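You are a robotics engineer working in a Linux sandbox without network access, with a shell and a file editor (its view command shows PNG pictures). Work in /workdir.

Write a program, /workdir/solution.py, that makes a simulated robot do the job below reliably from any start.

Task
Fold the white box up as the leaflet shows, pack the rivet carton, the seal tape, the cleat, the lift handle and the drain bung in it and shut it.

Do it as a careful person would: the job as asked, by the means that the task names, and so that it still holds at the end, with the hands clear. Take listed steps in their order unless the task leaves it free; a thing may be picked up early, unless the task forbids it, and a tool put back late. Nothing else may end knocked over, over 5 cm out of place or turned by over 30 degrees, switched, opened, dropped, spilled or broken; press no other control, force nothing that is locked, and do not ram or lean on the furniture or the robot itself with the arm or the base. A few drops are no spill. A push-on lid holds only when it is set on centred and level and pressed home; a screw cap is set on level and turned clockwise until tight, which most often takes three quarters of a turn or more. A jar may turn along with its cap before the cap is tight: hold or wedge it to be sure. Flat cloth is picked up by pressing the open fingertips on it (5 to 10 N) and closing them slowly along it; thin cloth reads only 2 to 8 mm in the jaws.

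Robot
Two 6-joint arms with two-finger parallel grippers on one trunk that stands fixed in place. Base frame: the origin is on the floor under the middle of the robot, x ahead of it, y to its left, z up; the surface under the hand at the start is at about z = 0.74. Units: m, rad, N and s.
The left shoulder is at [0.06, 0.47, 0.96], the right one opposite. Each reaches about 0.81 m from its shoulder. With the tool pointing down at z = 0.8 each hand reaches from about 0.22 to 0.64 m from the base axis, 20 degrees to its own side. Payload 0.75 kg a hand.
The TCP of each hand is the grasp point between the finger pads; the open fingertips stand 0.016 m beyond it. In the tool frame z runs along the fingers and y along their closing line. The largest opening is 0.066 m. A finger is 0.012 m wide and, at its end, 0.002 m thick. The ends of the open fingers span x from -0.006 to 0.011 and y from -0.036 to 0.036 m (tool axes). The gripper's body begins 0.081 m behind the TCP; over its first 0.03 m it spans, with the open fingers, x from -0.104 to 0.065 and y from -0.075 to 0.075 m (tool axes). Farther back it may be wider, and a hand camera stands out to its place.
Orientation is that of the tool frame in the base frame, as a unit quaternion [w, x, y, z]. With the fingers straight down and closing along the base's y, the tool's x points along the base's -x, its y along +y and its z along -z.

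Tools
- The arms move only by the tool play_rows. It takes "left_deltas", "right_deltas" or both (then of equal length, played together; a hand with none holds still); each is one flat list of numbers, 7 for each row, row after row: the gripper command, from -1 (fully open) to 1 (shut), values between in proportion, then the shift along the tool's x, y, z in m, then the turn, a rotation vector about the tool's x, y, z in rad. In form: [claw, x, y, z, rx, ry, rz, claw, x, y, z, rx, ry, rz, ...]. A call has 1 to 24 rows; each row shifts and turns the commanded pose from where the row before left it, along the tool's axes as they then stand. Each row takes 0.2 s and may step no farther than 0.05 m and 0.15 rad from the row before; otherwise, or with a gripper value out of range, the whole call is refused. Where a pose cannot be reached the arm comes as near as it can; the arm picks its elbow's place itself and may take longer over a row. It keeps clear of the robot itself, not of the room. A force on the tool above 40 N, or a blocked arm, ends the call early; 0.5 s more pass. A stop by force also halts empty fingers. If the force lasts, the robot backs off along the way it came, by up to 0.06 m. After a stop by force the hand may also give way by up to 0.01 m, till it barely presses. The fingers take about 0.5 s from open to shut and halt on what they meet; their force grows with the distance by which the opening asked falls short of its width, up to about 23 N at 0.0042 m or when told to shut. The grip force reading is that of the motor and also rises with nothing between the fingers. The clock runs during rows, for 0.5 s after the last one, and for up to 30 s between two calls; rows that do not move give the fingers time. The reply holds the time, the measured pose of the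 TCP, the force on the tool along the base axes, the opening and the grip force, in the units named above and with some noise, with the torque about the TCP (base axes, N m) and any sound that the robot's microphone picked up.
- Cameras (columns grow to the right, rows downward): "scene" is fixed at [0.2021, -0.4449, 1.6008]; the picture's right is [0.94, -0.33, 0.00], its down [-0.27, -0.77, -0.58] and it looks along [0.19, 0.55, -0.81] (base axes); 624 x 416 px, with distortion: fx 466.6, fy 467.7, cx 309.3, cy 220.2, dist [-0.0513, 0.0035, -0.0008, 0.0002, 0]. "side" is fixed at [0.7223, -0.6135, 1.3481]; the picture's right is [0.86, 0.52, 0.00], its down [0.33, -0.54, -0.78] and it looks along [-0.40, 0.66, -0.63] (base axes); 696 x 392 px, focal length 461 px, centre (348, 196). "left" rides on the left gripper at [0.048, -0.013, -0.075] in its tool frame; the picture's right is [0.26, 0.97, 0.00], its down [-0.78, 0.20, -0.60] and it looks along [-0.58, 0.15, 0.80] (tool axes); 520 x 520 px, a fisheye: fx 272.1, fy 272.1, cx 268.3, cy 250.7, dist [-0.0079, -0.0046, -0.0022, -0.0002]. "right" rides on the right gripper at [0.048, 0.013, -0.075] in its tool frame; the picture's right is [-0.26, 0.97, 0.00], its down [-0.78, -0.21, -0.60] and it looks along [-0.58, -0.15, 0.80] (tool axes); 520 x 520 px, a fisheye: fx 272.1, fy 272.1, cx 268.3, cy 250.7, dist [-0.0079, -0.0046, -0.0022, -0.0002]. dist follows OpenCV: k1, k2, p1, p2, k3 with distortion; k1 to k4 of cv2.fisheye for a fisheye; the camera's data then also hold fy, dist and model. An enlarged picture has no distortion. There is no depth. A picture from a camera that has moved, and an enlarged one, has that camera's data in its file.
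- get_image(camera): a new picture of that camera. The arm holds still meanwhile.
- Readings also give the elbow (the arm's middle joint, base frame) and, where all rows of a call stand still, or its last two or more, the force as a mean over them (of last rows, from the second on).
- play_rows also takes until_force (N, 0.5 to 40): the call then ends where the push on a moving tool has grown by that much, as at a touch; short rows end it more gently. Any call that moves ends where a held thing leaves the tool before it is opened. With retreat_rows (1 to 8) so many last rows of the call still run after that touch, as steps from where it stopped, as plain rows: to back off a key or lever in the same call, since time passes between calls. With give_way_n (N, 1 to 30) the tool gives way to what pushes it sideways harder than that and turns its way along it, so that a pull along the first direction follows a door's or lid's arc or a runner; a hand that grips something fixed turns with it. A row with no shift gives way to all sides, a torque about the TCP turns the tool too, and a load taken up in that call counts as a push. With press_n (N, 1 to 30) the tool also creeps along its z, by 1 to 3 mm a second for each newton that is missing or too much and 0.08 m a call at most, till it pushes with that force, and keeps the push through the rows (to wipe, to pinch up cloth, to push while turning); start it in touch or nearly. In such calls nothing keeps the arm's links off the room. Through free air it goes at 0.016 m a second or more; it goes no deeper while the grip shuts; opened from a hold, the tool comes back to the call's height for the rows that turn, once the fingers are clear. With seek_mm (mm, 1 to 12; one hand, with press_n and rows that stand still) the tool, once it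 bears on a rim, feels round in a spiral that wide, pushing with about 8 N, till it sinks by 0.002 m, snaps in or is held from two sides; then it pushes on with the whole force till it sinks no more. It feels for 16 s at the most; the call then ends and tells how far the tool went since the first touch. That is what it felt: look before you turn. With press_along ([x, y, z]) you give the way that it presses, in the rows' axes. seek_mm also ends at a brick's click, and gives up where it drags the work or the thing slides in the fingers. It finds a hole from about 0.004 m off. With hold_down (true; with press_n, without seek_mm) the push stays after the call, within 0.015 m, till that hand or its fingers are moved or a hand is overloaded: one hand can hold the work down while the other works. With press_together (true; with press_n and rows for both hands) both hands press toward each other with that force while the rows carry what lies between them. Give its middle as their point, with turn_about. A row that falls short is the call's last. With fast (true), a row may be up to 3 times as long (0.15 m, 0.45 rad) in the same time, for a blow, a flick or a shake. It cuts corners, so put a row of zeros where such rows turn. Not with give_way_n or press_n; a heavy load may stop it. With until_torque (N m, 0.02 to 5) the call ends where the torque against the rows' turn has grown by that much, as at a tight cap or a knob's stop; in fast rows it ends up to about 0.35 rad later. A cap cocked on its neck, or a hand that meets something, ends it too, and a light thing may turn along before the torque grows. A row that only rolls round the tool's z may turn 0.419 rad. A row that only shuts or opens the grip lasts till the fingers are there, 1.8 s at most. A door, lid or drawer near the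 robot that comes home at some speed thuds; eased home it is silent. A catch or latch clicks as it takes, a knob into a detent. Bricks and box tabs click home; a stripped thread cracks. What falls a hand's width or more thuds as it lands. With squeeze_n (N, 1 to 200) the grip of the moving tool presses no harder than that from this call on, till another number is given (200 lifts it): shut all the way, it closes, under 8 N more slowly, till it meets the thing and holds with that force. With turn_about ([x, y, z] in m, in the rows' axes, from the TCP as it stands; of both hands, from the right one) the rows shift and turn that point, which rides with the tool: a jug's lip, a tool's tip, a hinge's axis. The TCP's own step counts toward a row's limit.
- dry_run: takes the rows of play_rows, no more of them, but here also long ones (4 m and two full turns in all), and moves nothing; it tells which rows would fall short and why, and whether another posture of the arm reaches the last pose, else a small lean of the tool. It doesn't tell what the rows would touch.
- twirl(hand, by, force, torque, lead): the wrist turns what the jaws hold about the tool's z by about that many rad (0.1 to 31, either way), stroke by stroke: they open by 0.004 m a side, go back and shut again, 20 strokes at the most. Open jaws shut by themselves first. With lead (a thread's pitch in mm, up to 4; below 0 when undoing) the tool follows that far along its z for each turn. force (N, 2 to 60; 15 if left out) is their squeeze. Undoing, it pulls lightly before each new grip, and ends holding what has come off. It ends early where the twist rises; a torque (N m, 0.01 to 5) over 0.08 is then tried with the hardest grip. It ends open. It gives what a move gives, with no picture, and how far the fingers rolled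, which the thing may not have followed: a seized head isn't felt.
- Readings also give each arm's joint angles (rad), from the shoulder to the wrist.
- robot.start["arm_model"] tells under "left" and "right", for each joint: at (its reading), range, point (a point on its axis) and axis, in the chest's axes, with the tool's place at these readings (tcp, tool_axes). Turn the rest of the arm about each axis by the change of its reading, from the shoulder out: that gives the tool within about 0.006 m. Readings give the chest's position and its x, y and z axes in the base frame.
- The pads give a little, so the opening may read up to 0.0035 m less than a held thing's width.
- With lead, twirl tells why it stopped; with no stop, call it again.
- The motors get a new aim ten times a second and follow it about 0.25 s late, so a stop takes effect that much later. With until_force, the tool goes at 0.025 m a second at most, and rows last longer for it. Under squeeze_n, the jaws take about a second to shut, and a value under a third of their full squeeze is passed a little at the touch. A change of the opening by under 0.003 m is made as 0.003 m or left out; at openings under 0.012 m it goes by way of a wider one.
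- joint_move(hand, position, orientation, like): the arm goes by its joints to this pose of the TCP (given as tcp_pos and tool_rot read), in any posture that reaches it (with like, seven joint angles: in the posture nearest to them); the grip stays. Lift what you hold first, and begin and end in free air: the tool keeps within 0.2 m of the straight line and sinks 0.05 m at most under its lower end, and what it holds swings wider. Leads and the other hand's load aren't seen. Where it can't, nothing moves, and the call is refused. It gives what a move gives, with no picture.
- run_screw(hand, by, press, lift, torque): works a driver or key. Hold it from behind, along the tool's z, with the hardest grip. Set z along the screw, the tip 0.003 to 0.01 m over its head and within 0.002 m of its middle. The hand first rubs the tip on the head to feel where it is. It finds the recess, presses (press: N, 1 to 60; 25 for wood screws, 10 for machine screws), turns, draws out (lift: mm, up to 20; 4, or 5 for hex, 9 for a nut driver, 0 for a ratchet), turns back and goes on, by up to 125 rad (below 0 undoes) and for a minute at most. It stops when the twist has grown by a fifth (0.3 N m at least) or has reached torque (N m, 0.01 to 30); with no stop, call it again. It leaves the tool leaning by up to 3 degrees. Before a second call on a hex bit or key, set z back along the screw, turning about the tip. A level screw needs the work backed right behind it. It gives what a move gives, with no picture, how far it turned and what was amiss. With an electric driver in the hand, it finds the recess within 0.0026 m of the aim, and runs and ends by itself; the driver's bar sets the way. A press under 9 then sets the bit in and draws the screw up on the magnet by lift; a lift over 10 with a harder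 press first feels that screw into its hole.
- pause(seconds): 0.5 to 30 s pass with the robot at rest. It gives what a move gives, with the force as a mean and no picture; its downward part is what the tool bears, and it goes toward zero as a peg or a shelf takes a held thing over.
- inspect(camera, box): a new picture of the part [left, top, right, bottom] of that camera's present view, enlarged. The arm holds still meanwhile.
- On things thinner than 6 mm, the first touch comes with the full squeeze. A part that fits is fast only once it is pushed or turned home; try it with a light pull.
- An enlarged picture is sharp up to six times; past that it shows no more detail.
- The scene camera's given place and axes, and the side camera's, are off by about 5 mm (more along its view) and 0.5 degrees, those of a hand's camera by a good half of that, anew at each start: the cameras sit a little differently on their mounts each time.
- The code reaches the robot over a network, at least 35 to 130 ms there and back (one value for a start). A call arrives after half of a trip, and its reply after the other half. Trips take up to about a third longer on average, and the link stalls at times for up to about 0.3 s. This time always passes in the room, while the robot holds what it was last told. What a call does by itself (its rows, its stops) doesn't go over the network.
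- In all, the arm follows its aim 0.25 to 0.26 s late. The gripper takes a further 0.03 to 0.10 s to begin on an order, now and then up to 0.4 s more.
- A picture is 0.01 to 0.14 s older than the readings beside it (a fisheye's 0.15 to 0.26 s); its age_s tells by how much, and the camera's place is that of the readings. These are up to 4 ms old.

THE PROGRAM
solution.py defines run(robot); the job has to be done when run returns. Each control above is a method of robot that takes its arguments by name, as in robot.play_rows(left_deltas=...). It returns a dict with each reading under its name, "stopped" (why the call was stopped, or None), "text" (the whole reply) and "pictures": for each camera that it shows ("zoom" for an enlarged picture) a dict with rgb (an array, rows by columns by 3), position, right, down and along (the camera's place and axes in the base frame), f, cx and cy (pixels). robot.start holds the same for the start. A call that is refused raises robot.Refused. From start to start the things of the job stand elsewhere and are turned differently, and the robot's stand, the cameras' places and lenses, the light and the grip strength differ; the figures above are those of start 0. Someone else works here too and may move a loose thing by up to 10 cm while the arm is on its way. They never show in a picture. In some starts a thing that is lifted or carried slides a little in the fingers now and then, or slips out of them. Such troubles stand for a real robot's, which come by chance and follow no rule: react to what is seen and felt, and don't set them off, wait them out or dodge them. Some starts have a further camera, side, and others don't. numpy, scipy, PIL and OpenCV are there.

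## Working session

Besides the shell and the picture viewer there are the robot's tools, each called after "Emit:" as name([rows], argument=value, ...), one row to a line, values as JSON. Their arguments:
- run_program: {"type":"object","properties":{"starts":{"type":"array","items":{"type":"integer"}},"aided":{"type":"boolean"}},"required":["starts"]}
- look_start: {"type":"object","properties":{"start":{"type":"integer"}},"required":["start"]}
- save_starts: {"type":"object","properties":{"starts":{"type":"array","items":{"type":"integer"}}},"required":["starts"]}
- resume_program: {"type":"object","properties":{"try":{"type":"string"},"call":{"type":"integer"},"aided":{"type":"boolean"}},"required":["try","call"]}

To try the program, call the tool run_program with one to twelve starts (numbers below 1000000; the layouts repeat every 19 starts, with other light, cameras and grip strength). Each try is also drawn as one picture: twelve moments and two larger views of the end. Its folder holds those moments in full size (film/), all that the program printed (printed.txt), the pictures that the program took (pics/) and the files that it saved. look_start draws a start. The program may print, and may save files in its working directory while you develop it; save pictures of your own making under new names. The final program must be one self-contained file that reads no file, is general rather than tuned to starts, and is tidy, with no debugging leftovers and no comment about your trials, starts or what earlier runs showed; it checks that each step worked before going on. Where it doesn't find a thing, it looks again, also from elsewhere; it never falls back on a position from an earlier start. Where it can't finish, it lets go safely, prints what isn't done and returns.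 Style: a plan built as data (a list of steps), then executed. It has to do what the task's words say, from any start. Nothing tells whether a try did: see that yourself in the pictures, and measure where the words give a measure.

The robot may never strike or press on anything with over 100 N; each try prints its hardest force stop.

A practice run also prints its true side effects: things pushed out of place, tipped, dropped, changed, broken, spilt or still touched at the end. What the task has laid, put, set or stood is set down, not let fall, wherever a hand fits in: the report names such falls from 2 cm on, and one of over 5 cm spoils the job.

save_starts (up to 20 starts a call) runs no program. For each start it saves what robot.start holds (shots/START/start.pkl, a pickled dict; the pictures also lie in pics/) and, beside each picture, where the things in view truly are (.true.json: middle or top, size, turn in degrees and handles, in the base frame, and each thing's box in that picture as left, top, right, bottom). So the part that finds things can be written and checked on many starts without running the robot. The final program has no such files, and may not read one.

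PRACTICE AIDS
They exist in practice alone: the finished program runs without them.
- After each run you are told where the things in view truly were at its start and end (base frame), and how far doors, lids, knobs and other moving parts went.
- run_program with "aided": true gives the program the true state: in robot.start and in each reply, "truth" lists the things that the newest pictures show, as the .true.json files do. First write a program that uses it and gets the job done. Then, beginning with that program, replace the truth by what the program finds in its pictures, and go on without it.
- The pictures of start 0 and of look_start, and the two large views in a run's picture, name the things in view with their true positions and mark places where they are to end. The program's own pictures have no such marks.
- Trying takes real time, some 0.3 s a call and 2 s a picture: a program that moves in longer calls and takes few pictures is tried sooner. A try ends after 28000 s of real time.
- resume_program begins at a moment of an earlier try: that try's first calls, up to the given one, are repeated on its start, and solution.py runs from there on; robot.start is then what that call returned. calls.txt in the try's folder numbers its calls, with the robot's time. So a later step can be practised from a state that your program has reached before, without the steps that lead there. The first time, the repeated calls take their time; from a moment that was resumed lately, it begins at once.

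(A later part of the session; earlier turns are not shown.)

```bash
cd /workdir && cat >> dev/moves.py <<'E'


def ear_push(box, s, end, side):
    """One finger sweeps an ear in (end -1 front, 1 back), and the jaws then press it against its side."""
    wall, goals = 101.5 + 47 * np.cos(np.radians(side)), []
    for angle, clear, gap in ((0, 9, 10), (20, 0, 10), (50, 0, 25), (80, 0, 48), (110, 0, 48), (135, 0, 48)):
        bulk = 1.5 + clear + 10 * max(polar(1, angle)[0], 0) + polar(11.5, angle)[1]
        v, inward = polar(31, angle) + polar(bulk, angle - 90)
        goals.append(at(box, (s * (wall - inward), end * (73 + v), 28), -UP, -90, gap, finger=90 + 90 * s))
    shut = at(box, (s * (wall - 3), end * 49, 28), -UP, -90, 0)
    return goals + [at(box, (s * (wall - 6), end * 53, 28), -UP, -90, 26), shut]
E
python3 - <<'E'
s=open('/workdir/dev/job.py').read()
a=s.index("    def at(self")
s=s[:a]+'''    def local(self, hand):
        """The fingertips in the box's axes (mm)."""
        return (self.rig.tip(hand)[:3, 3] - [*self.box.t[:2, 3], TABLE]) @ rz(self.box.yaw) * 1000

    def go(self, hand, goal, above=0.0):
        self.rig.travel(hand, goal.but(UP * above, push=(0, 0, 0)), box_balls(self.box))

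    def park(self, *hands):
        for h in hands or HANDS:
            if np.linalg.norm(self.rig.goal[h].p - PARK[h].p) > 0.01:
                self.go(h, PARK[h])

    def press(self, **goals):
        for h, g in goals.items():
            self.go(h, g, 0.012)
        self.rig.move(speed=0.04, **goals)

    def watch(self, cameras=None, shift=0.004, loose=(), play=12, reaches=(12, 9, 6, 4, 3, 2, 2)):
        """Fit the box to new pictures; the creases named loose may be off by play degrees."""
        rig, views = self.rig, []
        balls = box_balls(self.box)[:, :3]
        middle = (balls.min(0) + balls.max(0)) / 2
        for name in cameras or [name for name in rig.lenses if name not in HANDS]:
            views.append(rig.look(name) if name in HANDS else rig.look(name, middle, np.linalg.norm(balls - middle, axis=1).max()))
        creases = np.radians([play if name in loose else 1.5 for name in NAMES])
        creases[0] = 0
        refine(self.box, views, reaches, [shift, shift, 0, 0, 0, 6 * shift], creases, [0.0004] * 3 + [0.0015] * 3)
        return views

    def best_place(self, paths, wanted=0.006):
        """The place for the box, near where it lies, that leaves the hands most room for their paths."""
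        rig, now = self.rig, np.array([*self.box.t[:2, 3], self.box.yaw])

        def placed(p):
            box = Box(*p)
            box.angles = self.box.angles
            return box

        def box_room(p):
            balls = box_balls(placed(p))
            return min(rig.ground.room(balls) - 0.004, off_deck(balls) - 0.004)

        def merit(p, least):
            cost = 0.012 * np.linalg.norm((p - now) * [1, 1, 0.15]) + 0.001 * np.any(p != now)
            room = min(wanted, box_room(p))
            if room - cost > least:
                room = min(room, *(rig.room(**path) for path in paths(placed(p))))
            return room - cost

        best = merit(now, -1), now
        grid = itertools.product(np.arange(0.30, 0.47, 0.03), np.arange(0.06, 0.31, 0.04), np.radians([-12, 0, 12]))
        steps = np.array(list(itertools.product((-1, 0, 1), repeat=3))) * [0.01, 0.014, 0.07]
        for k in range(3):
            for p in np.array(list(grid)) if k == 0 else best[1] + steps / k:
                best = max(best, (merit(p, best[0]), p), key=lambda pair: pair[0])
        print("place", best)
        return placed(best[1])

    def slide(self, paths):
        """Slide the box, with both hands pressing on it, to where the paths have room."""
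        def pads(box):
            return {"left": pin(box, 0, 50, 10, -90, 5), "right": pin(box, -50, -155, 28, 70, 5)}

        for _ in range(3):
            goal = self.best_place(paths)
            step = difference(goal.t, self.box.t)
            if np.linalg.norm(step * [1, 1, 1, 0, 0, 0.15]) < 0.004:
                return
            self.press(**pads(self.box))
            way = []
            for k in np.linspace(0.2, 1, 5):
                way.append(self.box.copy())
                way[-1].t = nudged(self.box.t, k * step)
            self.rig.move(**{h: [pads(box)[h] for box in way] for h in HANDS})
            self.box.t = goal.t
            self.rig.move(**{h: [self.rig.here(h), self.rig.here(h).but(UP * 0.09)] for h in HANDS})
            self.watch(list(self.rig.lenses), 0.01, reaches=(24, 18, 12, 9, 6, 4, 3, 2, 2))

    def raise_side(self, s):
        rig, name = self.rig, SIDES[s]

        def hold(box):
            return pin(box, -10, -100, 38, 80, 14)

        self.slide(lambda box: [{"left": [ear_pinch(box, s, a, a > 0) for a in (0, 25, 50)]},
                                {"left": [side_push(box, s, 19, 10), side_push(box, s, 175)], "right": hold(box)}])
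        self.park("right")
        self.go("left", ear_pinch(self.box, s, 0, False), 0.014)
        rig.move(rest=1, left=rig.goal["left"])
        self.watch(["left"])
        rig.move(left=ear_pinch(self.box, s, 0, False).but(UP * 0.008))
        rig.settle("left", 0.0007, (1, 1, 0))
        rig.move(speed=0.03, left=ear_pinch(self.box, s, 0, False).but(push=-UP))
        show("down", "left")
        rig.slide["left"] *= 0
        rig.move(rest=2, left=ear_pinch(self.box, s, 0, True))
        show("shut", "left")
        rig.move(speed=0.06, left=[ear_pinch(self.box, s, a, True) for a in range(10, 51, 10)])
        peek()
        rig.move(speed=0.06, left=[ear_pinch(self.box, s, a, True) for a in (40, 30, 22)])
        rig.move(rest=1, left=rig.goal["left"].but(gap=0.046))
        self.box[name] = 21
        self.go("left", side_push(self.box, s, 21, 12), 0.04)
        self.press(right=hold(self.box))
        self.watch(["scene", "left"], loose=[name])
        compare()
        start = self.box[name]
        rig.move(speed=0.07, left=[side_push(self.box, s, start, 12)]
                 + [side_push(self.box, s, a) for a in np.linspace(start, 178, 12)])
        show("over"), peek()
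        rig.move(speed=0.1, left=[side_push(self.box, s, a, 4) for a in np.linspace(160, 86, 5)]
                 + [side_push(self.box, s, 60, 10)])
        self.box[name] = 85
        rig.move(rest=1, left=rig.goal["left"].but(UP * 0.05))
        self.watch(["scene", "left"], loose=[name], play=20, reaches=(24, 18, 12, 9, 6, 4, 3, 2, 2))
        compare()

    def fold_ear(self, s, end):
        rig, name = self.rig, SIDES[s] + (" back ear" if end > 0 else " front ear")
        hold = pin(self.box, -10, -160, 35, 80, 14) if end < 0 else pin(self.box, -10, -90, 38, 80, 14)
        if np.linalg.norm(hold.p - rig.goal["right"].p) > 0.01:
            self.press(right=hold)
        path = ear_push(self.box, s, end, self.box[SIDES[s]])
        self.go("left", path[0], 0.035)
        rig.move(speed=0.07, rest=2, left=path)
        show(name), peek()
        rig.move(left=[path[-3], path[-4], path[-4].but(UP * 0.05)])
        self.box[name] = 85
        self.watch(["scene", "left"], loose=[name, SIDES[s]], play=20, reaches=(24, 18, 12, 9, 6, 4, 3, 2, 2))
        compare()
'''
s=s.replace('PARK = {','SIDES = {-1: "near", 1: "far"}\nPARK = {')
open('/workdir/dev/job.py','w').write(s)
s=open('/workdir/dev/base.py').read(); open('/workdir/dev/base.py','w').write("import itertools\n\n"+s)
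E
cat >> dev/devtools.py <<'E'
TRUE_NAME = {'front wall': 'front', 'wall top': 'top', 'inner wall': 'inner', 'back wall': 'back', 'lid': 'lid', 'lid flap': 'flap'}
for a_, b_ in (('left', 'near'), ('right', 'far')):
    TRUE_NAME.update({a_ + ' side': b_, a_ + ' front ear': b_ + ' front ear', a_ + ' back ear': b_ + ' back ear', a_ + ' lid wing': b_ + ' wing'})
def short(n): return ''.join(w[0] for w in n.split()) if ' ' in n else n
def truth_line(est=False):
    out = []
    for t in JOB.rig.robot.truth or []:
        if t['name'] == 'white box':
            c = np.array(t['centre']); b = JOB.box
            out.insert(0, f"box off {((c - b.t[:3, 3]) @ rz(b.yaw) * 1000).round().astype(int)} {t['yaw'] - np.degrees(b.yaw):.0f}" + (f" tilt {t['tilt']}" if t['tilt'] else ''))
        elif 'now' in t and t['name'][10:] in TRUE_NAME:
            n = TRUE_NAME[t['name'][10:]]
            if abs(t['now']) > 1.5 or (est and abs(JOB.box[n]) > 2.5): out.append(f"{short(n)}={t['now']:.0f}" + (f"({JOB.box[n]:.0f})" if est else ''))
    return ' '.join(out[:1] + sorted(out[1:]))
def compare(): print('    seen', JOB.rig.robot.n, truth_line(True))
_move = Rig.move
def move_checked(self, speed=0.1, rest=0, trims=None, squeeze=200, **paths):
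    P = {h: paths.get(h, self.goal[h]) for h in HANDS}; P = {h: p if isinstance(p, list) else [p] for h, p in P.items()}; worst = (0,)
    for k in range(max(map(len, P.values()))):
        for n, v in self.rooms(**{h: p[min(k, len(p) - 1)] for h, p in P.items()}).items():
            if n.split()[0] in paths or n.startswith('the'): worst = min(worst, (round(v * 1000), n, k))
    if worst[0] < 0: print('  ?? call', self.robot.n + 1, worst)
    return _move(self, speed, rest, trims, squeeze, **paths)
Rig.move = move_checked
E
cat > dev/e10.py <<'E'
def experiment(j):
    rig=j.rig
    j.survey(); print(rig.trim['left']*1000,rig.trim['right']*1000)
    x,y=rig.ground.grid[...,0],rig.ground.grid[...,1]
    rig.ground.mark(((x>.57+.14*y)&(y>-.07)&(y<.4)&(x<.95))|((y<-.15)&(x>.24)&((y*200).round()%4<2)))
    snap('surveyed')
    for s in (1,-1): j.raise_side(s); snap('side')
    for s,e in ((-1,1),(1,1),(1,-1),(-1,-1)): j.fold_ear(s,e); snap('ear')
    j.park(); j.watch(loose=NAMES,play=5); compare()
E
python3 dev/mk.py e10
```

```text
(no output)
```

Emit:
run_program(starts=[8], aided=true)

```text
start 8: the program ran to its end; ended at 98 s after 67 calls; force stops 0; side effects: none; picture: runs/021_start8/film.png
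truly, at the start (base frame, m): white box middle [0.414, 0.066, 0.741], turned -7.0 degrees; rivet carton middle [0.511, -0.313, 0.75], turned 100.0 degrees; white box inside top [0.415, 0.068, 0.743], turned -7.0 degrees; seal tape middle [0.511, -0.202, 0.749], turned 89.0 degrees; cleat middle [0.635, -0.118, 0.749], turned 175.0 degrees; lift handle middle [0.582, -0.198, 0.75], turned 102.0 degrees; drain bung middle [0.419, -0.19, 0.75], turned 17.0 degrees; lamp rocker middle [0.37, -0.38, 0.759], turned -87.0 degrees; voltmeter middle [0.455, -0.395, 0.754], turned -86.0 degrees; lamp rocker middle [0.37, -0.436, 0.759], turned -94.0 degrees; cube relay middle [0.53, -0.405, 0.758], turned -85.0 degrees; power outlet barrel middle [0.455, -0.47, 0.76], turned -90.0 degrees; lamp rocker middle [0.37, -0.492, 0.759], turned -88.0 degrees; white box left side middle [0.289, 0.081, 0.741], turned to 0.0 degrees (shut 90.0, open 0.0); cube relay middle [0.53, -0.471, 0.758], turned -93.0 degrees; white box left front ear middle [0.277, -0.021, 0.741], turned to -0.0 degrees (shut 90.0, open 0.0)
truly, at the end (base frame, m): white box middle [0.385, 0.228, 0.742], turned -6.0 degrees; rivet carton middle [0.511, -0.313, 0.75], turned 100.0 degrees; white box inside top [0.385, 0.229, 0.743], turned -6.0 degrees; seal tape middle [0.511, -0.202, 0.749], turned 89.0 degrees; cleat middle [0.635, -0.118, 0.749], turned 175.0 degrees; lift handle middle [0.582, -0.198, 0.75], turned 102.0 degrees; drain bung middle [0.419, -0.19, 0.75], turned 17.0 degrees; white box right front ear middle [0.498, 0.112, 0.745], turned to 0.1 degrees (shut 90.0, open 0.0); white box wall top middle [0.37, 0.099, 0.742], turned to 0.2 degrees (shut 90.0, open 0.0); white box inner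 wall middle [0.367, 0.072, 0.742], turned to 0.4 degrees (shut 90.0, open 0.0); white box front wall middle [0.374, 0.127, 0.742], turned to -0.4 degrees (shut 90.0, open 0.0); white box right side middle [0.51, 0.214, 0.745], turned to 8.4 degrees (shut 90.0, open 0.0); leaflet middle [0.69, 0.139, 0.873], turned -98.0 degrees; white box right back ear middle [0.521, 0.314, 0.745], turned to 0.0 degrees (shut 90.0, open 0.0); white box left front ear middle [0.248, 0.14, 0.742], turned to 0.1 degrees (shut 90.0, open 0.0); white box back wall middle [0.396, 0.328, 0.742], turned to 0.1 degrees (shut 90.0, open 0.0)
truly, parts that move: white box left side turns from 90 (shut) to 0 (open) degrees: 0 at the start, 0 to 0 on the way, 0 at the end; white box left front ear turns from 90 (shut) to 0 (open) degrees: -0 at the start, -0 to 0.1 on the way, 0.1 at the end; white box inner wall turns from 90 (shut) to 0 (open) degrees: -0 at the start, -0 to 0.4 on the way, 0.4 at the end; white box left lid wing turns from 90 (shut) to 0 (open) degrees: 0 at the start, 0 to 0 on the way, 0 at the end; white box wall top turns from 90 (shut) to 0 (open) degrees: -0 at the start, -0 to 0.2 on the way, 0.2 at the end; white box back wall turns from 90 (shut) to 0 (open) degrees: -0 at the start, -0 to 0.1 on the way, 0.1 at the end; white box lid turns from 90 (shut) to 0 (open) degrees: 0 at the start, 0 to 0 on the way, -0 at the end; white box left back ear turns from 90 (shut) to 0 (open) degrees: 0 at the start, 0 to 0.1 on the way, 0.1 at the end
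```

```bash
cd /workdir && bash dev/o.sh 6 250
```

```text
runs/021_start8
  ?? call 14 (-9, 'left joints', 0)
0.8033503293991089 ['scene', 'side', 'left', 'left', 'left', 'left', 'left', 'left', 'right', 'right', 'right', 'right', 'right', 'right'] [409.5  67.8] -6.892374998406693
[0.4 0.6 2.3] [-0.3  0.1  1.7]
== snap 29 surveyed t=45.6
place (np.float64(0.0029020612532224487), array([ 0.4,  0.2, -0.2]))
  ?? call 31 (-3, 'right joints', 14)
  ?? call 32 (-5, 'right joints', 0)
  ?? call 33 (-3, 'right joints', 0)
place (np.float64(0.004606214376102131), array([ 0.4,  0.2, -0.2]))
place (np.float64(0.004816814932775793), array([ 0.4,  0.2, -0.2]))
65 down | l [ 127.1 -135.7    0.7] e[ 0.9 -1.2  0.7] F[-3.1  3.5  5.1] g44.5
66 shut | l [ 124.3 -134.6    1. ] e[ 0.6 -0.1  1. ] F[ 8.6 -5.  -1.5] g33.7
  !! call 67 ['left hand out of reach, approached as far as the arm can: row 8 (row 8: joint 6 at its end (1 is at the shoulder); short by 0.004 m and 0.087 rad)', 'stopped in row 9 (left ha
Traceback (most recent call last):
  File "solution.py", line 1070, in run
    try: experiment(JOB)
         ~~~~~~~~~~^^^^^
  File "solution.py", line 1113, in experiment
    for s in (1,-1): j.raise_side(s); snap('side')
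                     ~~~~~~~~~~~~^^^
  File "solution.py", line 977, in raise_side
    rig.move(speed=0.06, left=[ear_pinch(self.box, s, a, True) for a in range(10, 51, 10)])
    ~~~~~~~~^^^^^^^^^^^^^^^^^^^^^^^^^^^^^^^^^^^^^^^^^^^^^^^^^^^^^^^^^^^^^^^^^^^^^^^^^^^^^^^
  File "solution.py", line 1105, in move_checked
    return _move(self, speed, rest, trims, squeeze, **paths)
  File "solution.py", line 731, in move
    raise Trouble(self.reply["stopped"] or "a hand could not reach")
<run_path>.Trouble: stopped in row 9 (left hand): the held thing left the tool; the commanded pose is now the measured one

== snap 67 end t=98.0
```

```bash
cd /workdir && cat > dev/ed.py <<'E'
def ed(name,*pairs):
    p=f'/workdir/dev/{name}.py'; s=open(p).read()
    for a,b in zip(pairs[::2],pairs[1::2]):
        if a not in s: print('MISSING in',name,':',a[:70])
        s=s.replace(a,b)
    open(p,'w').write(s)
def put(name,text):
    """replace (or append) the functions / methods given in text, by name"""
    import re
    p=f'/workdir/dev/{name}.py'; s=open(p).read()
    text=text.strip('\n'); ind=re.match(r' *',text).group()
    for blk in re.split(rf'\n+(?={ind}(?:def|class) )',text):
        head=re.match(rf'{ind}(def|class) \w+',blk).group()
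        m=re.search(rf'^{head}\b.*?(?=\n+ {{0,{len(ind)}}}[^ \n]|\n*\Z)',s,re.S|re.M)
        if m: s=s[:m.start()]+blk+s[m.end():]
        else: s=s.rstrip('\n')+('\n\n' if ind else '\n\n\n')+blk+'\n'
    open(p,'w').write(s)
def cut(name,*fns):
    import re
    p=f'/workdir/dev/{name}.py'; s=open(p).read()
    for fn in fns:
        ind=re.search(rf'^( *)(def|class) {fn}\b',s,re.M).group(1)
        s=re.sub(rf'^{ind}(def|class) {fn}\b.*?(\n+(?= {{0,{len(ind)}}}[^ \n])|\Z)','',s,count=1,flags=re.S|re.M)
    open(p,'w').write(s)
E
cat > /tmp/p.py <<'E'
exec(open('/workdir/dev/ed.py').read())
put('rig','''
    def room(self, **paths):
        """The least spare room while the hands go through these goals together."""
        paths = {h: p if isinstance(p, list) else [p] for h, p in paths.items()}
        for h, path in paths.items():
            if np.abs(np.diff([self.joints_for(h, g) for g in path], axis=0)).max(initial=0) > 3:
                return -0.05
        return min(min(self.rooms(**{h: p[min(k, len(p) - 1)] for h, p in paths.items()}).values())
                   for k in range(max(map(len, paths.values()))))

    def roomiest(self, options, enough=0.004):
        """The first of the options (paths by hand) that has room enough, else the one with most."""
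        return max(options, key=lambda paths: min(self.room(**paths), enough))
''')
ed('moves','lean(angle, 90 - 90 * s), -90, 30','lean(angle, 90 - 90 * s), 90 * s, 30')
ed('job','+ 0.001 * np.any(p != now)','+ 0.003 * np.any(p != now)','print("place", best)','print("place", round(best[0] * 1000), best[1] * [1000, 1000, 57.3])',
'''        def pads(box):
            return {"left": pin(box, 0, 50, 10, -90, 5), "right": pin(box, -50, -155, 28, 70, 5)}

''','',
'''            self.press(**pads(self.box))
            way = []
            for k in np.linspace(0.2, 1, 5):
                way.append(self.box.copy())
                way[-1].t = nudged(self.box.t, k * step)
            self.rig.move(**{h: [pads(box)[h] for box in way] for h in HANDS})
''','''            way = [Box(*(self.box.t[:2, 3] + k * step[:2]), self.box.yaw + k * step[5]) for k in np.linspace(0, 1, 6)]
            pads = self.rig.roomiest({"left": [pin(box, 0, 50, 10, -90, 5) for box in way],
                                      "right": [pin(box, u, -155, tilt, heading, 5) for box in way]}
                                     for tilt in (20, 30, 38) for u in (-50, 0, 50) for heading in (70, 45, 95))
            self.press(**{h: pads[h][0] for h in HANDS})
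            self.rig.move(**pads)
''')
ed('devtools','print(traceback.format_exc())','print(*[l for l in traceback.format_exc().split("\\n") if "~~" not in l and "^^" not in l][-8:], sep="\\n")')
E
python3 /tmp/p.py; cat > dev/e10.py <<'E'
def experiment(j):
    for s in (1,-1): j.raise_side(s); snap('side')
    for s,e in ((-1,1),(1,1),(1,-1),(-1,-1)): j.fold_ear(s,e); snap('ear')
    j.park(); j.watch(loose=NAMES,play=5); compare()
E
python3 dev/mk.py e10 021 29
```

```text
(no output)
```

Emit:
resume_program(try="021_start8", call=29, aided=true)

```text
start 8: the program crashed; ended at 92 s after 39 calls; force stops 0; side effects: kit box roll is still touched; kit box inner is still touched; picture: runs/022_start8/film.png
truly, at the start (base frame, m): white box middle [0.414, 0.066, 0.741], turned -7.0 degrees; rivet carton middle [0.511, -0.313, 0.75], turned 100.0 degrees; white box inside top [0.415, 0.068, 0.743], turned -7.0 degrees; seal tape middle [0.511, -0.202, 0.749], turned 89.0 degrees; cleat middle [0.635, -0.118, 0.749], turned 175.0 degrees; lift handle middle [0.582, -0.198, 0.75], turned 102.0 degrees; drain bung middle [0.419, -0.19, 0.75], turned 17.0 degrees; lamp rocker middle [0.37, -0.38, 0.759], turned -87.0 degrees; voltmeter middle [0.455, -0.395, 0.754], turned -86.0 degrees; lamp rocker middle [0.37, -0.436, 0.759], turned -94.0 degrees; cube relay middle [0.53, -0.405, 0.758], turned -85.0 degrees; power outlet barrel middle [0.455, -0.47, 0.76], turned -90.0 degrees; lamp rocker middle [0.37, -0.492, 0.759], turned -88.0 degrees; white box left side middle [0.289, 0.081, 0.741], turned to 0.0 degrees (shut 90.0, open 0.0); cube relay middle [0.53, -0.471, 0.758], turned -93.0 degrees; white box left front ear middle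 [0.277, -0.021, 0.741], turned to -0.0 degrees (shut 90.0, open 0.0)
truly, at the end (base frame, m): white box middle [0.344, 0.186, 0.742], turned 8.0 degrees; rivet carton middle [0.511, -0.313, 0.75], turned 100.0 degrees; white box inside top [0.344, 0.187, 0.743], turned 8.0 degrees; seal tape middle [0.511, -0.202, 0.749], turned 89.0 degrees; cleat middle [0.635, -0.118, 0.749], turned 175.0 degrees; lift handle middle [0.582, -0.198, 0.75], turned 102.0 degrees; drain bung middle [0.419, -0.19, 0.75], turned 17.0 degrees; white box right front ear middle [0.481, 0.101, 0.75], turned to 0.9 degrees (shut 90.0, open 0.0); white box wall top middle [0.361, 0.058, 0.742], turned to 0.6 degrees (shut 90.0, open 0.0); white box inner wall middle [0.365, 0.031, 0.742], turned to 0.5 degrees (shut 90.0, open 0.0); white box front wall middle [0.358, 0.085, 0.742], turned to -1.0 degrees (shut 90.0, open 0.0); white box right side middle [0.468, 0.202, 0.749], turned to 17.4 degrees (shut 90.0, open 0.0); white box left front ear middle [0.233, 0.067, 0.743], turned to 0.2 degrees (shut 90.0, open 0.0); leaflet middle [0.69, 0.139, 0.873], turned -98.0 degrees; white box right back ear middle [0.454, 0.302, 0.749], turned to 0.0 degrees (shut 90.0, open 0.0); white box back wall middle [0.331, 0.286, 0.742], turned to 0.3 degrees (shut 90.0, open 0.0)
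truly, parts that move: white box left side turns from 90 (shut) to 0 (open) degrees: 0 at the start, 0 to 0 on the way, 0 at the end; white box left front ear turns from 90 (shut) to 0 (open) degrees: -0 at the start, -0 to 0.2 on the way, 0.2 at the end; white box inner wall turns from 90 (shut) to 0 (open) degrees: -0 at the start, -0 to 0.5 on the way, 0.5 at the end; white box left lid wing turns from 90 (shut) to 0 (open) degrees: 0 at the start, 0 to 0 on the way, 0 at the end; white box wall top turns from 90 (shut) to 0 (open) degrees: -0 at the start, -0 to 0.6 on the way, 0.6 at the end; white box back wall turns from 90 (shut) to 0 (open) degrees: -0 at the start, -0 to 1.1 on the way, 0.3 at the end; white box lid turns from 90 (shut) to 0 (open) degrees: 0 at the start, 0 to 0 on the way, 0 at the end; white box left back ear turns from 90 (shut) to 0 (open) degrees: 0 at the start, 0 to 0 on the way, 0 at the end
Traceback (most recent call last):
  File "solution.py", line 1074, in run
    try: experiment(JOB)
         ~~~~~~~~~~^^^^^
  File "solution.py", line 1112, in experiment
    for s in (1,-1): j.raise_side(s); snap('side')
                     ~~~~~~~~~~~~^^^
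  File "solution.py", line 983, in raise_side
    rig.move(speed=0.06, left=[ear_pinch(self.box, s, a, True) for a in (40, 30, 22)])
    ~~~~~~~~^^^^^^^^^^^^^^^^^^^^^^^^^^^^^^^^^^^^^^^^^^^^^^^^^^^^^^^^^^^^^^^^^^^^^^^^^^
  File "solution.py", line 1109, in move_checked
    return _move(self, speed, rest, trims, squeeze, **paths)
  File "solution.py", line 734, in move
    raise Trouble(self.reply["stopped"] or "a hand could not reach")
<run_path>.Trouble: stopped in row 1 (left hand): the held thing left the tool; the commanded pose is now the measured one

During handling of the above exception, another exception occurred:

Traceback (most recent call last):
  File "solution.py", line 1075, in run
    except Exception: print(*[l for l in traceback.format_exc().split("\n") if "~~" not in l and "^^" not in l][-8:], sep="\n")
                      ~~~~~^^^^^^^^^^^^^^^^^^^^^^^^^^^^^^^^^^^^^^^^^^^^^^^^^^^^^^^^^^^^^^^^^^^^^^^^^^^^^^^^^^^^^^^^^^^^^^^^^^^^
TypeError: print() got an unexpected keyword argument 'sep'
```

```bash
cd /workdir && bash dev/o.sh
```

```text
runs/022_start8
place 1 [310. 180.  14.]
place 3 [315. 187.  14.]
place 3 [325. 199.   6.]
64 down | l [ 126.8 -135.9    0.6] e[ 0.6 -1.4  0.6] F[0.4 1.5 3.7] g43.5
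65 shut | l [ 126.3 -135.6    0.5] e[ 2.6 -1.1  0.5] F[ 8.2 -8.9 -1.7] g34.0
    pic 67 box off [ 0 -7  3] 3 tilt 1 far=19 ffe=2 front=-2
  !! call 68 ['stopped in row 1 (left hand): the held thing left the tool; the commanded pose is now the measured one'] stopped in row 1 (left hand): the held thing left the tool; the comman
```

```bash
cd /workdir && sed -i 's/^def print(\*a): builtins.print(\*a, /def print(*a, **k): builtins.print(*a, **k, /' dev/devtools.py && cat > /tmp/t.py <<'E'
exec(open('/workdir/dev/off.py').read())
x,y=rig.ground.grid[...,0],rig.ground.grid[...,1]
rig.ground.mark(((x>.57+.14*y)&(y>-.07)&(y<.4)&(x<.95))|((y<-.15)&(x>.24)&((y*200).round()%4<2)))
for p in ((.31,.18,.24),(.38,.22,-.1),(.38,.22,0),(.35,.2,0)):
    b=Box(*p); s=1
    print(p,why(left=[ear_pinch(b, s, a, a > 0) for a in (0, 25, 50)]),'|',why(left=[side_push(b, s, 19, 10), side_push(b, s, 175)],right=pin(b, -10, -100, 38, 80, 14)))
    print([rig.joints_for('left',ear_pinch(b, s, a, a > 0)) for a in (0,25,50)])
E
python3 /tmp/t.py; ls runs/022_start8/*.jpg | tail -4; Q=1 bash dev/o.sh 2 520 60 67
```

```text
(0.31, 0.18, 0.24) left joints 7@0, left table 22@2, left things 48@0 | right joints 16@0, left joints 22@1, the other arm 33@1
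[array([ 0.77,  1.02,  0.94, -0.  ,  1.19, -0.56]), array([ 0.93,  0.87,  1.27, -0.52,  0.89, -0.09]), array([ 1.07,  0.91,  1.4 , -1.14,  0.96,  0.5 ])]
(0.38, 0.22, -0.1) left joints -0@0, left table 22@2, left things 34@0 | right joints 10@0, left joints 19@0, the other arm 33@1
[array([ 0.75,  1.14,  0.68, -0.  ,  1.32, -0.92]), array([ 0.86,  0.86,  1.3 , -0.46,  0.71, -0.5 ]), array([ 0.98,  0.83,  1.59, -1.46,  0.63,  0.52])]
(0.38, 0.22, 0) left joints -1@0, left table 22@2, left things 23@0 | right joints 8@0, left joints 20@0, the other arm 33@1
[array([ 0.72,  1.16,  0.64, -0.  ,  1.34, -0.86]), array([ 0.83,  0.88,  1.25, -0.47,  0.76, -0.43]), array([ 0.96,  0.85,  1.52, -1.37,  0.7 ,  0.48])]
(0.35, 0.2, 0) left joints 2@0, left table 22@2, left things 47@0 | right joints 9@0, left joints 22@0, the other arm 33@1
[array([ 0.77,  1.11,  0.75, -0.  ,  1.28, -0.8 ]), array([ 0.9 ,  0.87,  1.28, -0.49,  0.78, -0.35]), array([ 1.04,  0.85,  1.52, -1.32,  0.75,  0.5 ])]
runs/022_start8/p055_left.jpg
runs/022_start8/p056_side.jpg
runs/022_start8/p060_left.jpg
runs/022_start8/p067_scene.jpg
runs/022_start8
```

```bash
cd /workdir && ls dev && wc -l dev/*.py && cat dev/base.py
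```

```text
base.py
body.py
body0.py
cal0.py
devtools.py
e1.py
e10.py
e2.py
e3.py
e4.py
e5.py
e6.py
e7.py
e8.py
e9.py
ed.py
fing0.py
fing1.py
flatfit.py
geo0.py
job.py
kin0.py
mk.py
mont.py
moves.py
o.sh
off.py
parts.txt
rect0.py
rig.py
sag0.py
sag1.py
sag2.py
sag3.py
simple.py
t_top.py
t_vis.py
vision.py
  182 dev/base.py
   87 dev/body.py
   24 dev/body0.py
   27 dev/cal0.py
   97 dev/devtools.py
   20 dev/e1.py
    4 dev/e10.py
   20 dev/e2.py
   13 dev/e3.py
   16 dev/e4.py
   22 dev/e5.py
   16 dev/e6.py
   36 dev/e7.py
   30 dev/e8.py
   20 dev/e9.py
   24 dev/ed.py
   16 dev/fing0.py
   46 dev/fing1.py
   57 dev/flatfit.py
   13 dev/geo0.py
  163 dev/job.py
   18 dev/kin0.py
    6 dev/mk.py
   14 dev/mont.py
   61 dev/moves.py
   21 dev/off.py
   21 dev/rect0.py
  180 dev/rig.py
   12 dev/sag0.py
   32 dev/sag1.py
   16 dev/sag2.py
   13 dev/sag3.py
   35 dev/simple.py
   18 dev/t_top.py
   23 dev/t_vis.py
  340 dev/vision.py
 1743 total
import itertools

import numpy as np
import cv2
from scipy.spatial.transform import Rotation as Rot
from scipy.optimize import least_squares
from scipy.spatial.distance import cdist
from scipy import ndimage

HANDS = ("left", "right")
SIDE = {"left": 1.0, "right": -1.0}
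OTHER = {"left": "right", "right": "left"}


def unit(v):
    v = np.asarray(v, float)
    return v / np.linalg.norm(v)


def rotm(v):
    return cv2.Rodrigues(np.asarray(v, float))[0]


def rotv(m):
    return Rot.from_matrix(m).as_rotvec()


def rx(a):
    c, s = np.cos(a), np.sin(a)
    return np.array([[1, 0, 0], [0, c, -s], [0, s, c]])


def ry(a):
    c, s = np.cos(a), np.sin(a)
    return np.array([[c, 0, s], [0, 1, 0], [-s, 0, c]])


def rz(a):
    c, s = np.cos(a), np.sin(a)
    return np.array([[c, -s, 0], [s, c, 0], [0, 0, 1]])


def pose(p, r):
    t = np.eye(4)
    t[:3, :3], t[:3, 3] = r, p
    return t


def inv(t):
    return pose(-t[:3, :3].T @ t[:3, 3], t[:3, :3].T)


def read_pose(reply, hand):
    w, x, y, z = reply[hand + "_tool_rot"]
    return pose(reply[hand + "_tcp_pos"], Rot.from_quat([x, y, z, w]).as_matrix())


def read_joints(reply, hand):
    return np.delete(np.array(reply[hand + "_joint angles"], float), 2)


DOWN = np.diag([-1.0, 1.0, -1.0])
UPPER, FORE, HAND = np.array([0.05955, 0.0, 0.3]), 0.3, 0.1998
LIMITS = np.array([[-3.05, 3.05], [-1.81, 1.22], [0.035, 3.10], [-3.05, 3.05], [-1.83, 2.199], [-3.05, 3.05]])


def shoulder(hand):
    return np.array([0.06, 0.47 * SIDE[hand], 0.96])


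def chain(hand, q):
    """Tool pose, and a point on each joint's axis with that axis."""
    s = -SIDE[hand]
    r1 = rz(s * q[0])
    r2 = r1 @ ry(q[1])
    r3 = r2 @ ry(q[2])
    r4 = r3 @ rz(s * q[3])
    r5 = r4 @ ry(q[4])
    p0 = shoulder(hand)
    elbow = p0 + r2 @ UPPER
    wrist = elbow + FORE * r3[:, 2]
    points = np.array([p0, p0, elbow, wrist, wrist, wrist])
    axes = np.array([[0, 0, s], r1[:, 1], r1[:, 1], s * r3[:, 2], r4[:, 1], s * r5[:, 2]])
    return pose(wrist + HAND * r5[:, 2], r5 @ rz(s * q[5])), points, axes


def fk(hand, q):
    return chain(hand, q)[0]


def jacobian(hand, q):
    t, points, axes = chain(hand, q)
    return np.vstack([np.cross(axes, t[:3, 3] - points).T, axes.T])


def ik(hand, t):
    """Joint angles (elbow up, wrist bent forward) for a tool pose; stretched out when it is too far."""
    s = -SIDE[hand]
    w = t[:3, 3] - HAND * t[:3, 2] - shoulder(hand)
    head, d, a = np.arctan2(w[1], w[0]), np.linalg.norm(w), np.linalg.norm(UPPER)
    d = min(d, a + FORE - 1e-4)
    skew = np.arctan2(UPPER[0], UPPER[2])
    q2 = np.arctan2(np.hypot(w[0], w[1]), w[2]) - np.arccos((a * a + d * d - FORE ** 2) / (2 * a * d)) - skew
    q3 = np.pi - np.arccos((a * a + FORE ** 2 - d * d) / (2 * a * FORE)) + skew
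    m = (rz(head) @ ry(q2 + q3)).T @ t[:3, :3]
    return np.array([s * head, q2, q3, s * np.arctan2(m[1, 2], m[0, 2]), np.arccos(np.clip(m[2, 2], -1, 1)),
                     s * np.arctan2(m[2, 1], -m[2, 0])])


class Camera:
    """A picture with its lens and its place."""

    def __init__(self, pic):
        self.rgb = np.asarray(pic["rgb"])
        self.f = np.array([pic["f"], pic.get("fy", pic["f"])], float)
        self.c = np.array([pic["cx"], pic["cy"]], float)
        self.model, self.dist = pic.get("model"), pic.get("dist")
        u, _, vt = np.linalg.svd(np.column_stack([pic["right"], pic["down"], pic["along"]]))
        self.t = pose(pic["position"], u @ vt)

    def lens(self, p):
        """Pixels of points given in the camera's axes."""
        if self.model == "fisheye":
            r = np.maximum(np.hypot(p[..., 0], p[..., 1]), 1e-9)
            th, k = np.arctan2(r, p[..., 2]), self.dist
            t2 = np.minimum(th, 1.6) ** 2
            xy = p[..., :2] * (th * (1 + t2 * (k[0] + t2 * (k[1] + t2 * (k[2] + t2 * k[3])))) / r)[..., None]
        else:
            xy = p[..., :2] / np.maximum(p[..., 2:], 1e-4)
            if self.dist is not None:
                k1, k2, p1, p2, k3 = self.dist
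                x, y = np.clip(xy[..., 0], -1.5, 1.5), np.clip(xy[..., 1], -1.5, 1.5)
                r2 = x * x + y * y
                g = 1 + r2 * (k1 + r2 * (k2 + r2 * k3))
                xy = np.stack([x * g + 2 * p1 * x * y + p2 * (r2 + 2 * x * x),
                               y * g + p1 * (r2 + 2 * y * y) + 2 * p2 * x * y], -1)
        return xy * self.f + self.c - 0.5

    def project(self, p):
        return self.lens((np.asarray(p, float) - self.t[:3, 3]) @ self.t[:3, :3])

    def rays(self, px):
        xy = (np.asarray(px, float).reshape(-1, 2) + 0.5 - self.c) / self.f
        if self.model == "fisheye":
            rd, k = np.maximum(np.hypot(*xy.T), 1e-9), self.dist
            th = rd.copy()
            for _ in range(8):
                t2 = th * th
                th = rd / (1 + t2 * (k[0] + t2 * (k[1] + t2 * (k[2] + t2 * k[3]))))
            d = np.column_stack([xy * (np.sin(th) / rd)[:, None], np.cos(th)])
        else:
            if self.dist is not None:
                xy = cv2.undistortPoints(xy[:, None], np.eye(3), np.asarray(self.dist, float))[:, 0]
            d = np.column_stack([xy, np.ones(len(xy))])
        return (d / np.linalg.norm(d, axis=1)[:, None]) @ self.t[:3, :3].T

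    def on_plane(self, px, z):
        d = self.rays(px)
        return self.t[:3, 3] + d * ((z - self.t[2, 3]) / d[:, 2])[:, None]


def sample(img, px, border=0.0):
    px = np.clip(np.asarray(px, np.float32), -50, 5000)
    flat = px.reshape(-1, px.shape[-2], 2)
    out = cv2.remap(img, flat[..., 0], flat[..., 1], cv2.INTER_LINEAR, borderValue=border)
    return out.reshape(px.shape[:-1] + img.shape[2:])


def find_steps(img, u, n, reach, hidden=None):
    """Where the picture darkens most along the normals n from the pixels u: offset and depth."""
    s = np.arange(-reach - 1.5, reach + 1.6, 0.5)
    px = u[:, None] + n[:, None] * s[None, :, None]
    profile = sample(img, px)
    fall = profile[:, :-4] - profile[:, 4:]
    if hidden is not None:
        fall = fall * (sample(hidden, px, 1.0)[:, 2:-2] < 0.01)
    s = s[2:-2]
    k = 1 + np.argmax((fall * (1 - 0.4 * (s / (reach + 1)) ** 2))[:, 1:-1], axis=1)
    i = np.arange(len(k))
    a, b, c = fall[i, k - 1], fall[i, k], fall[i, k + 1]
    depth = np.where((b >= a) & (b >= c), b, 0)
    return s[k] + 0.25 * np.clip((a - c) / np.minimum(a - 2 * b + c, -1e-6), -2, 2), depth
```

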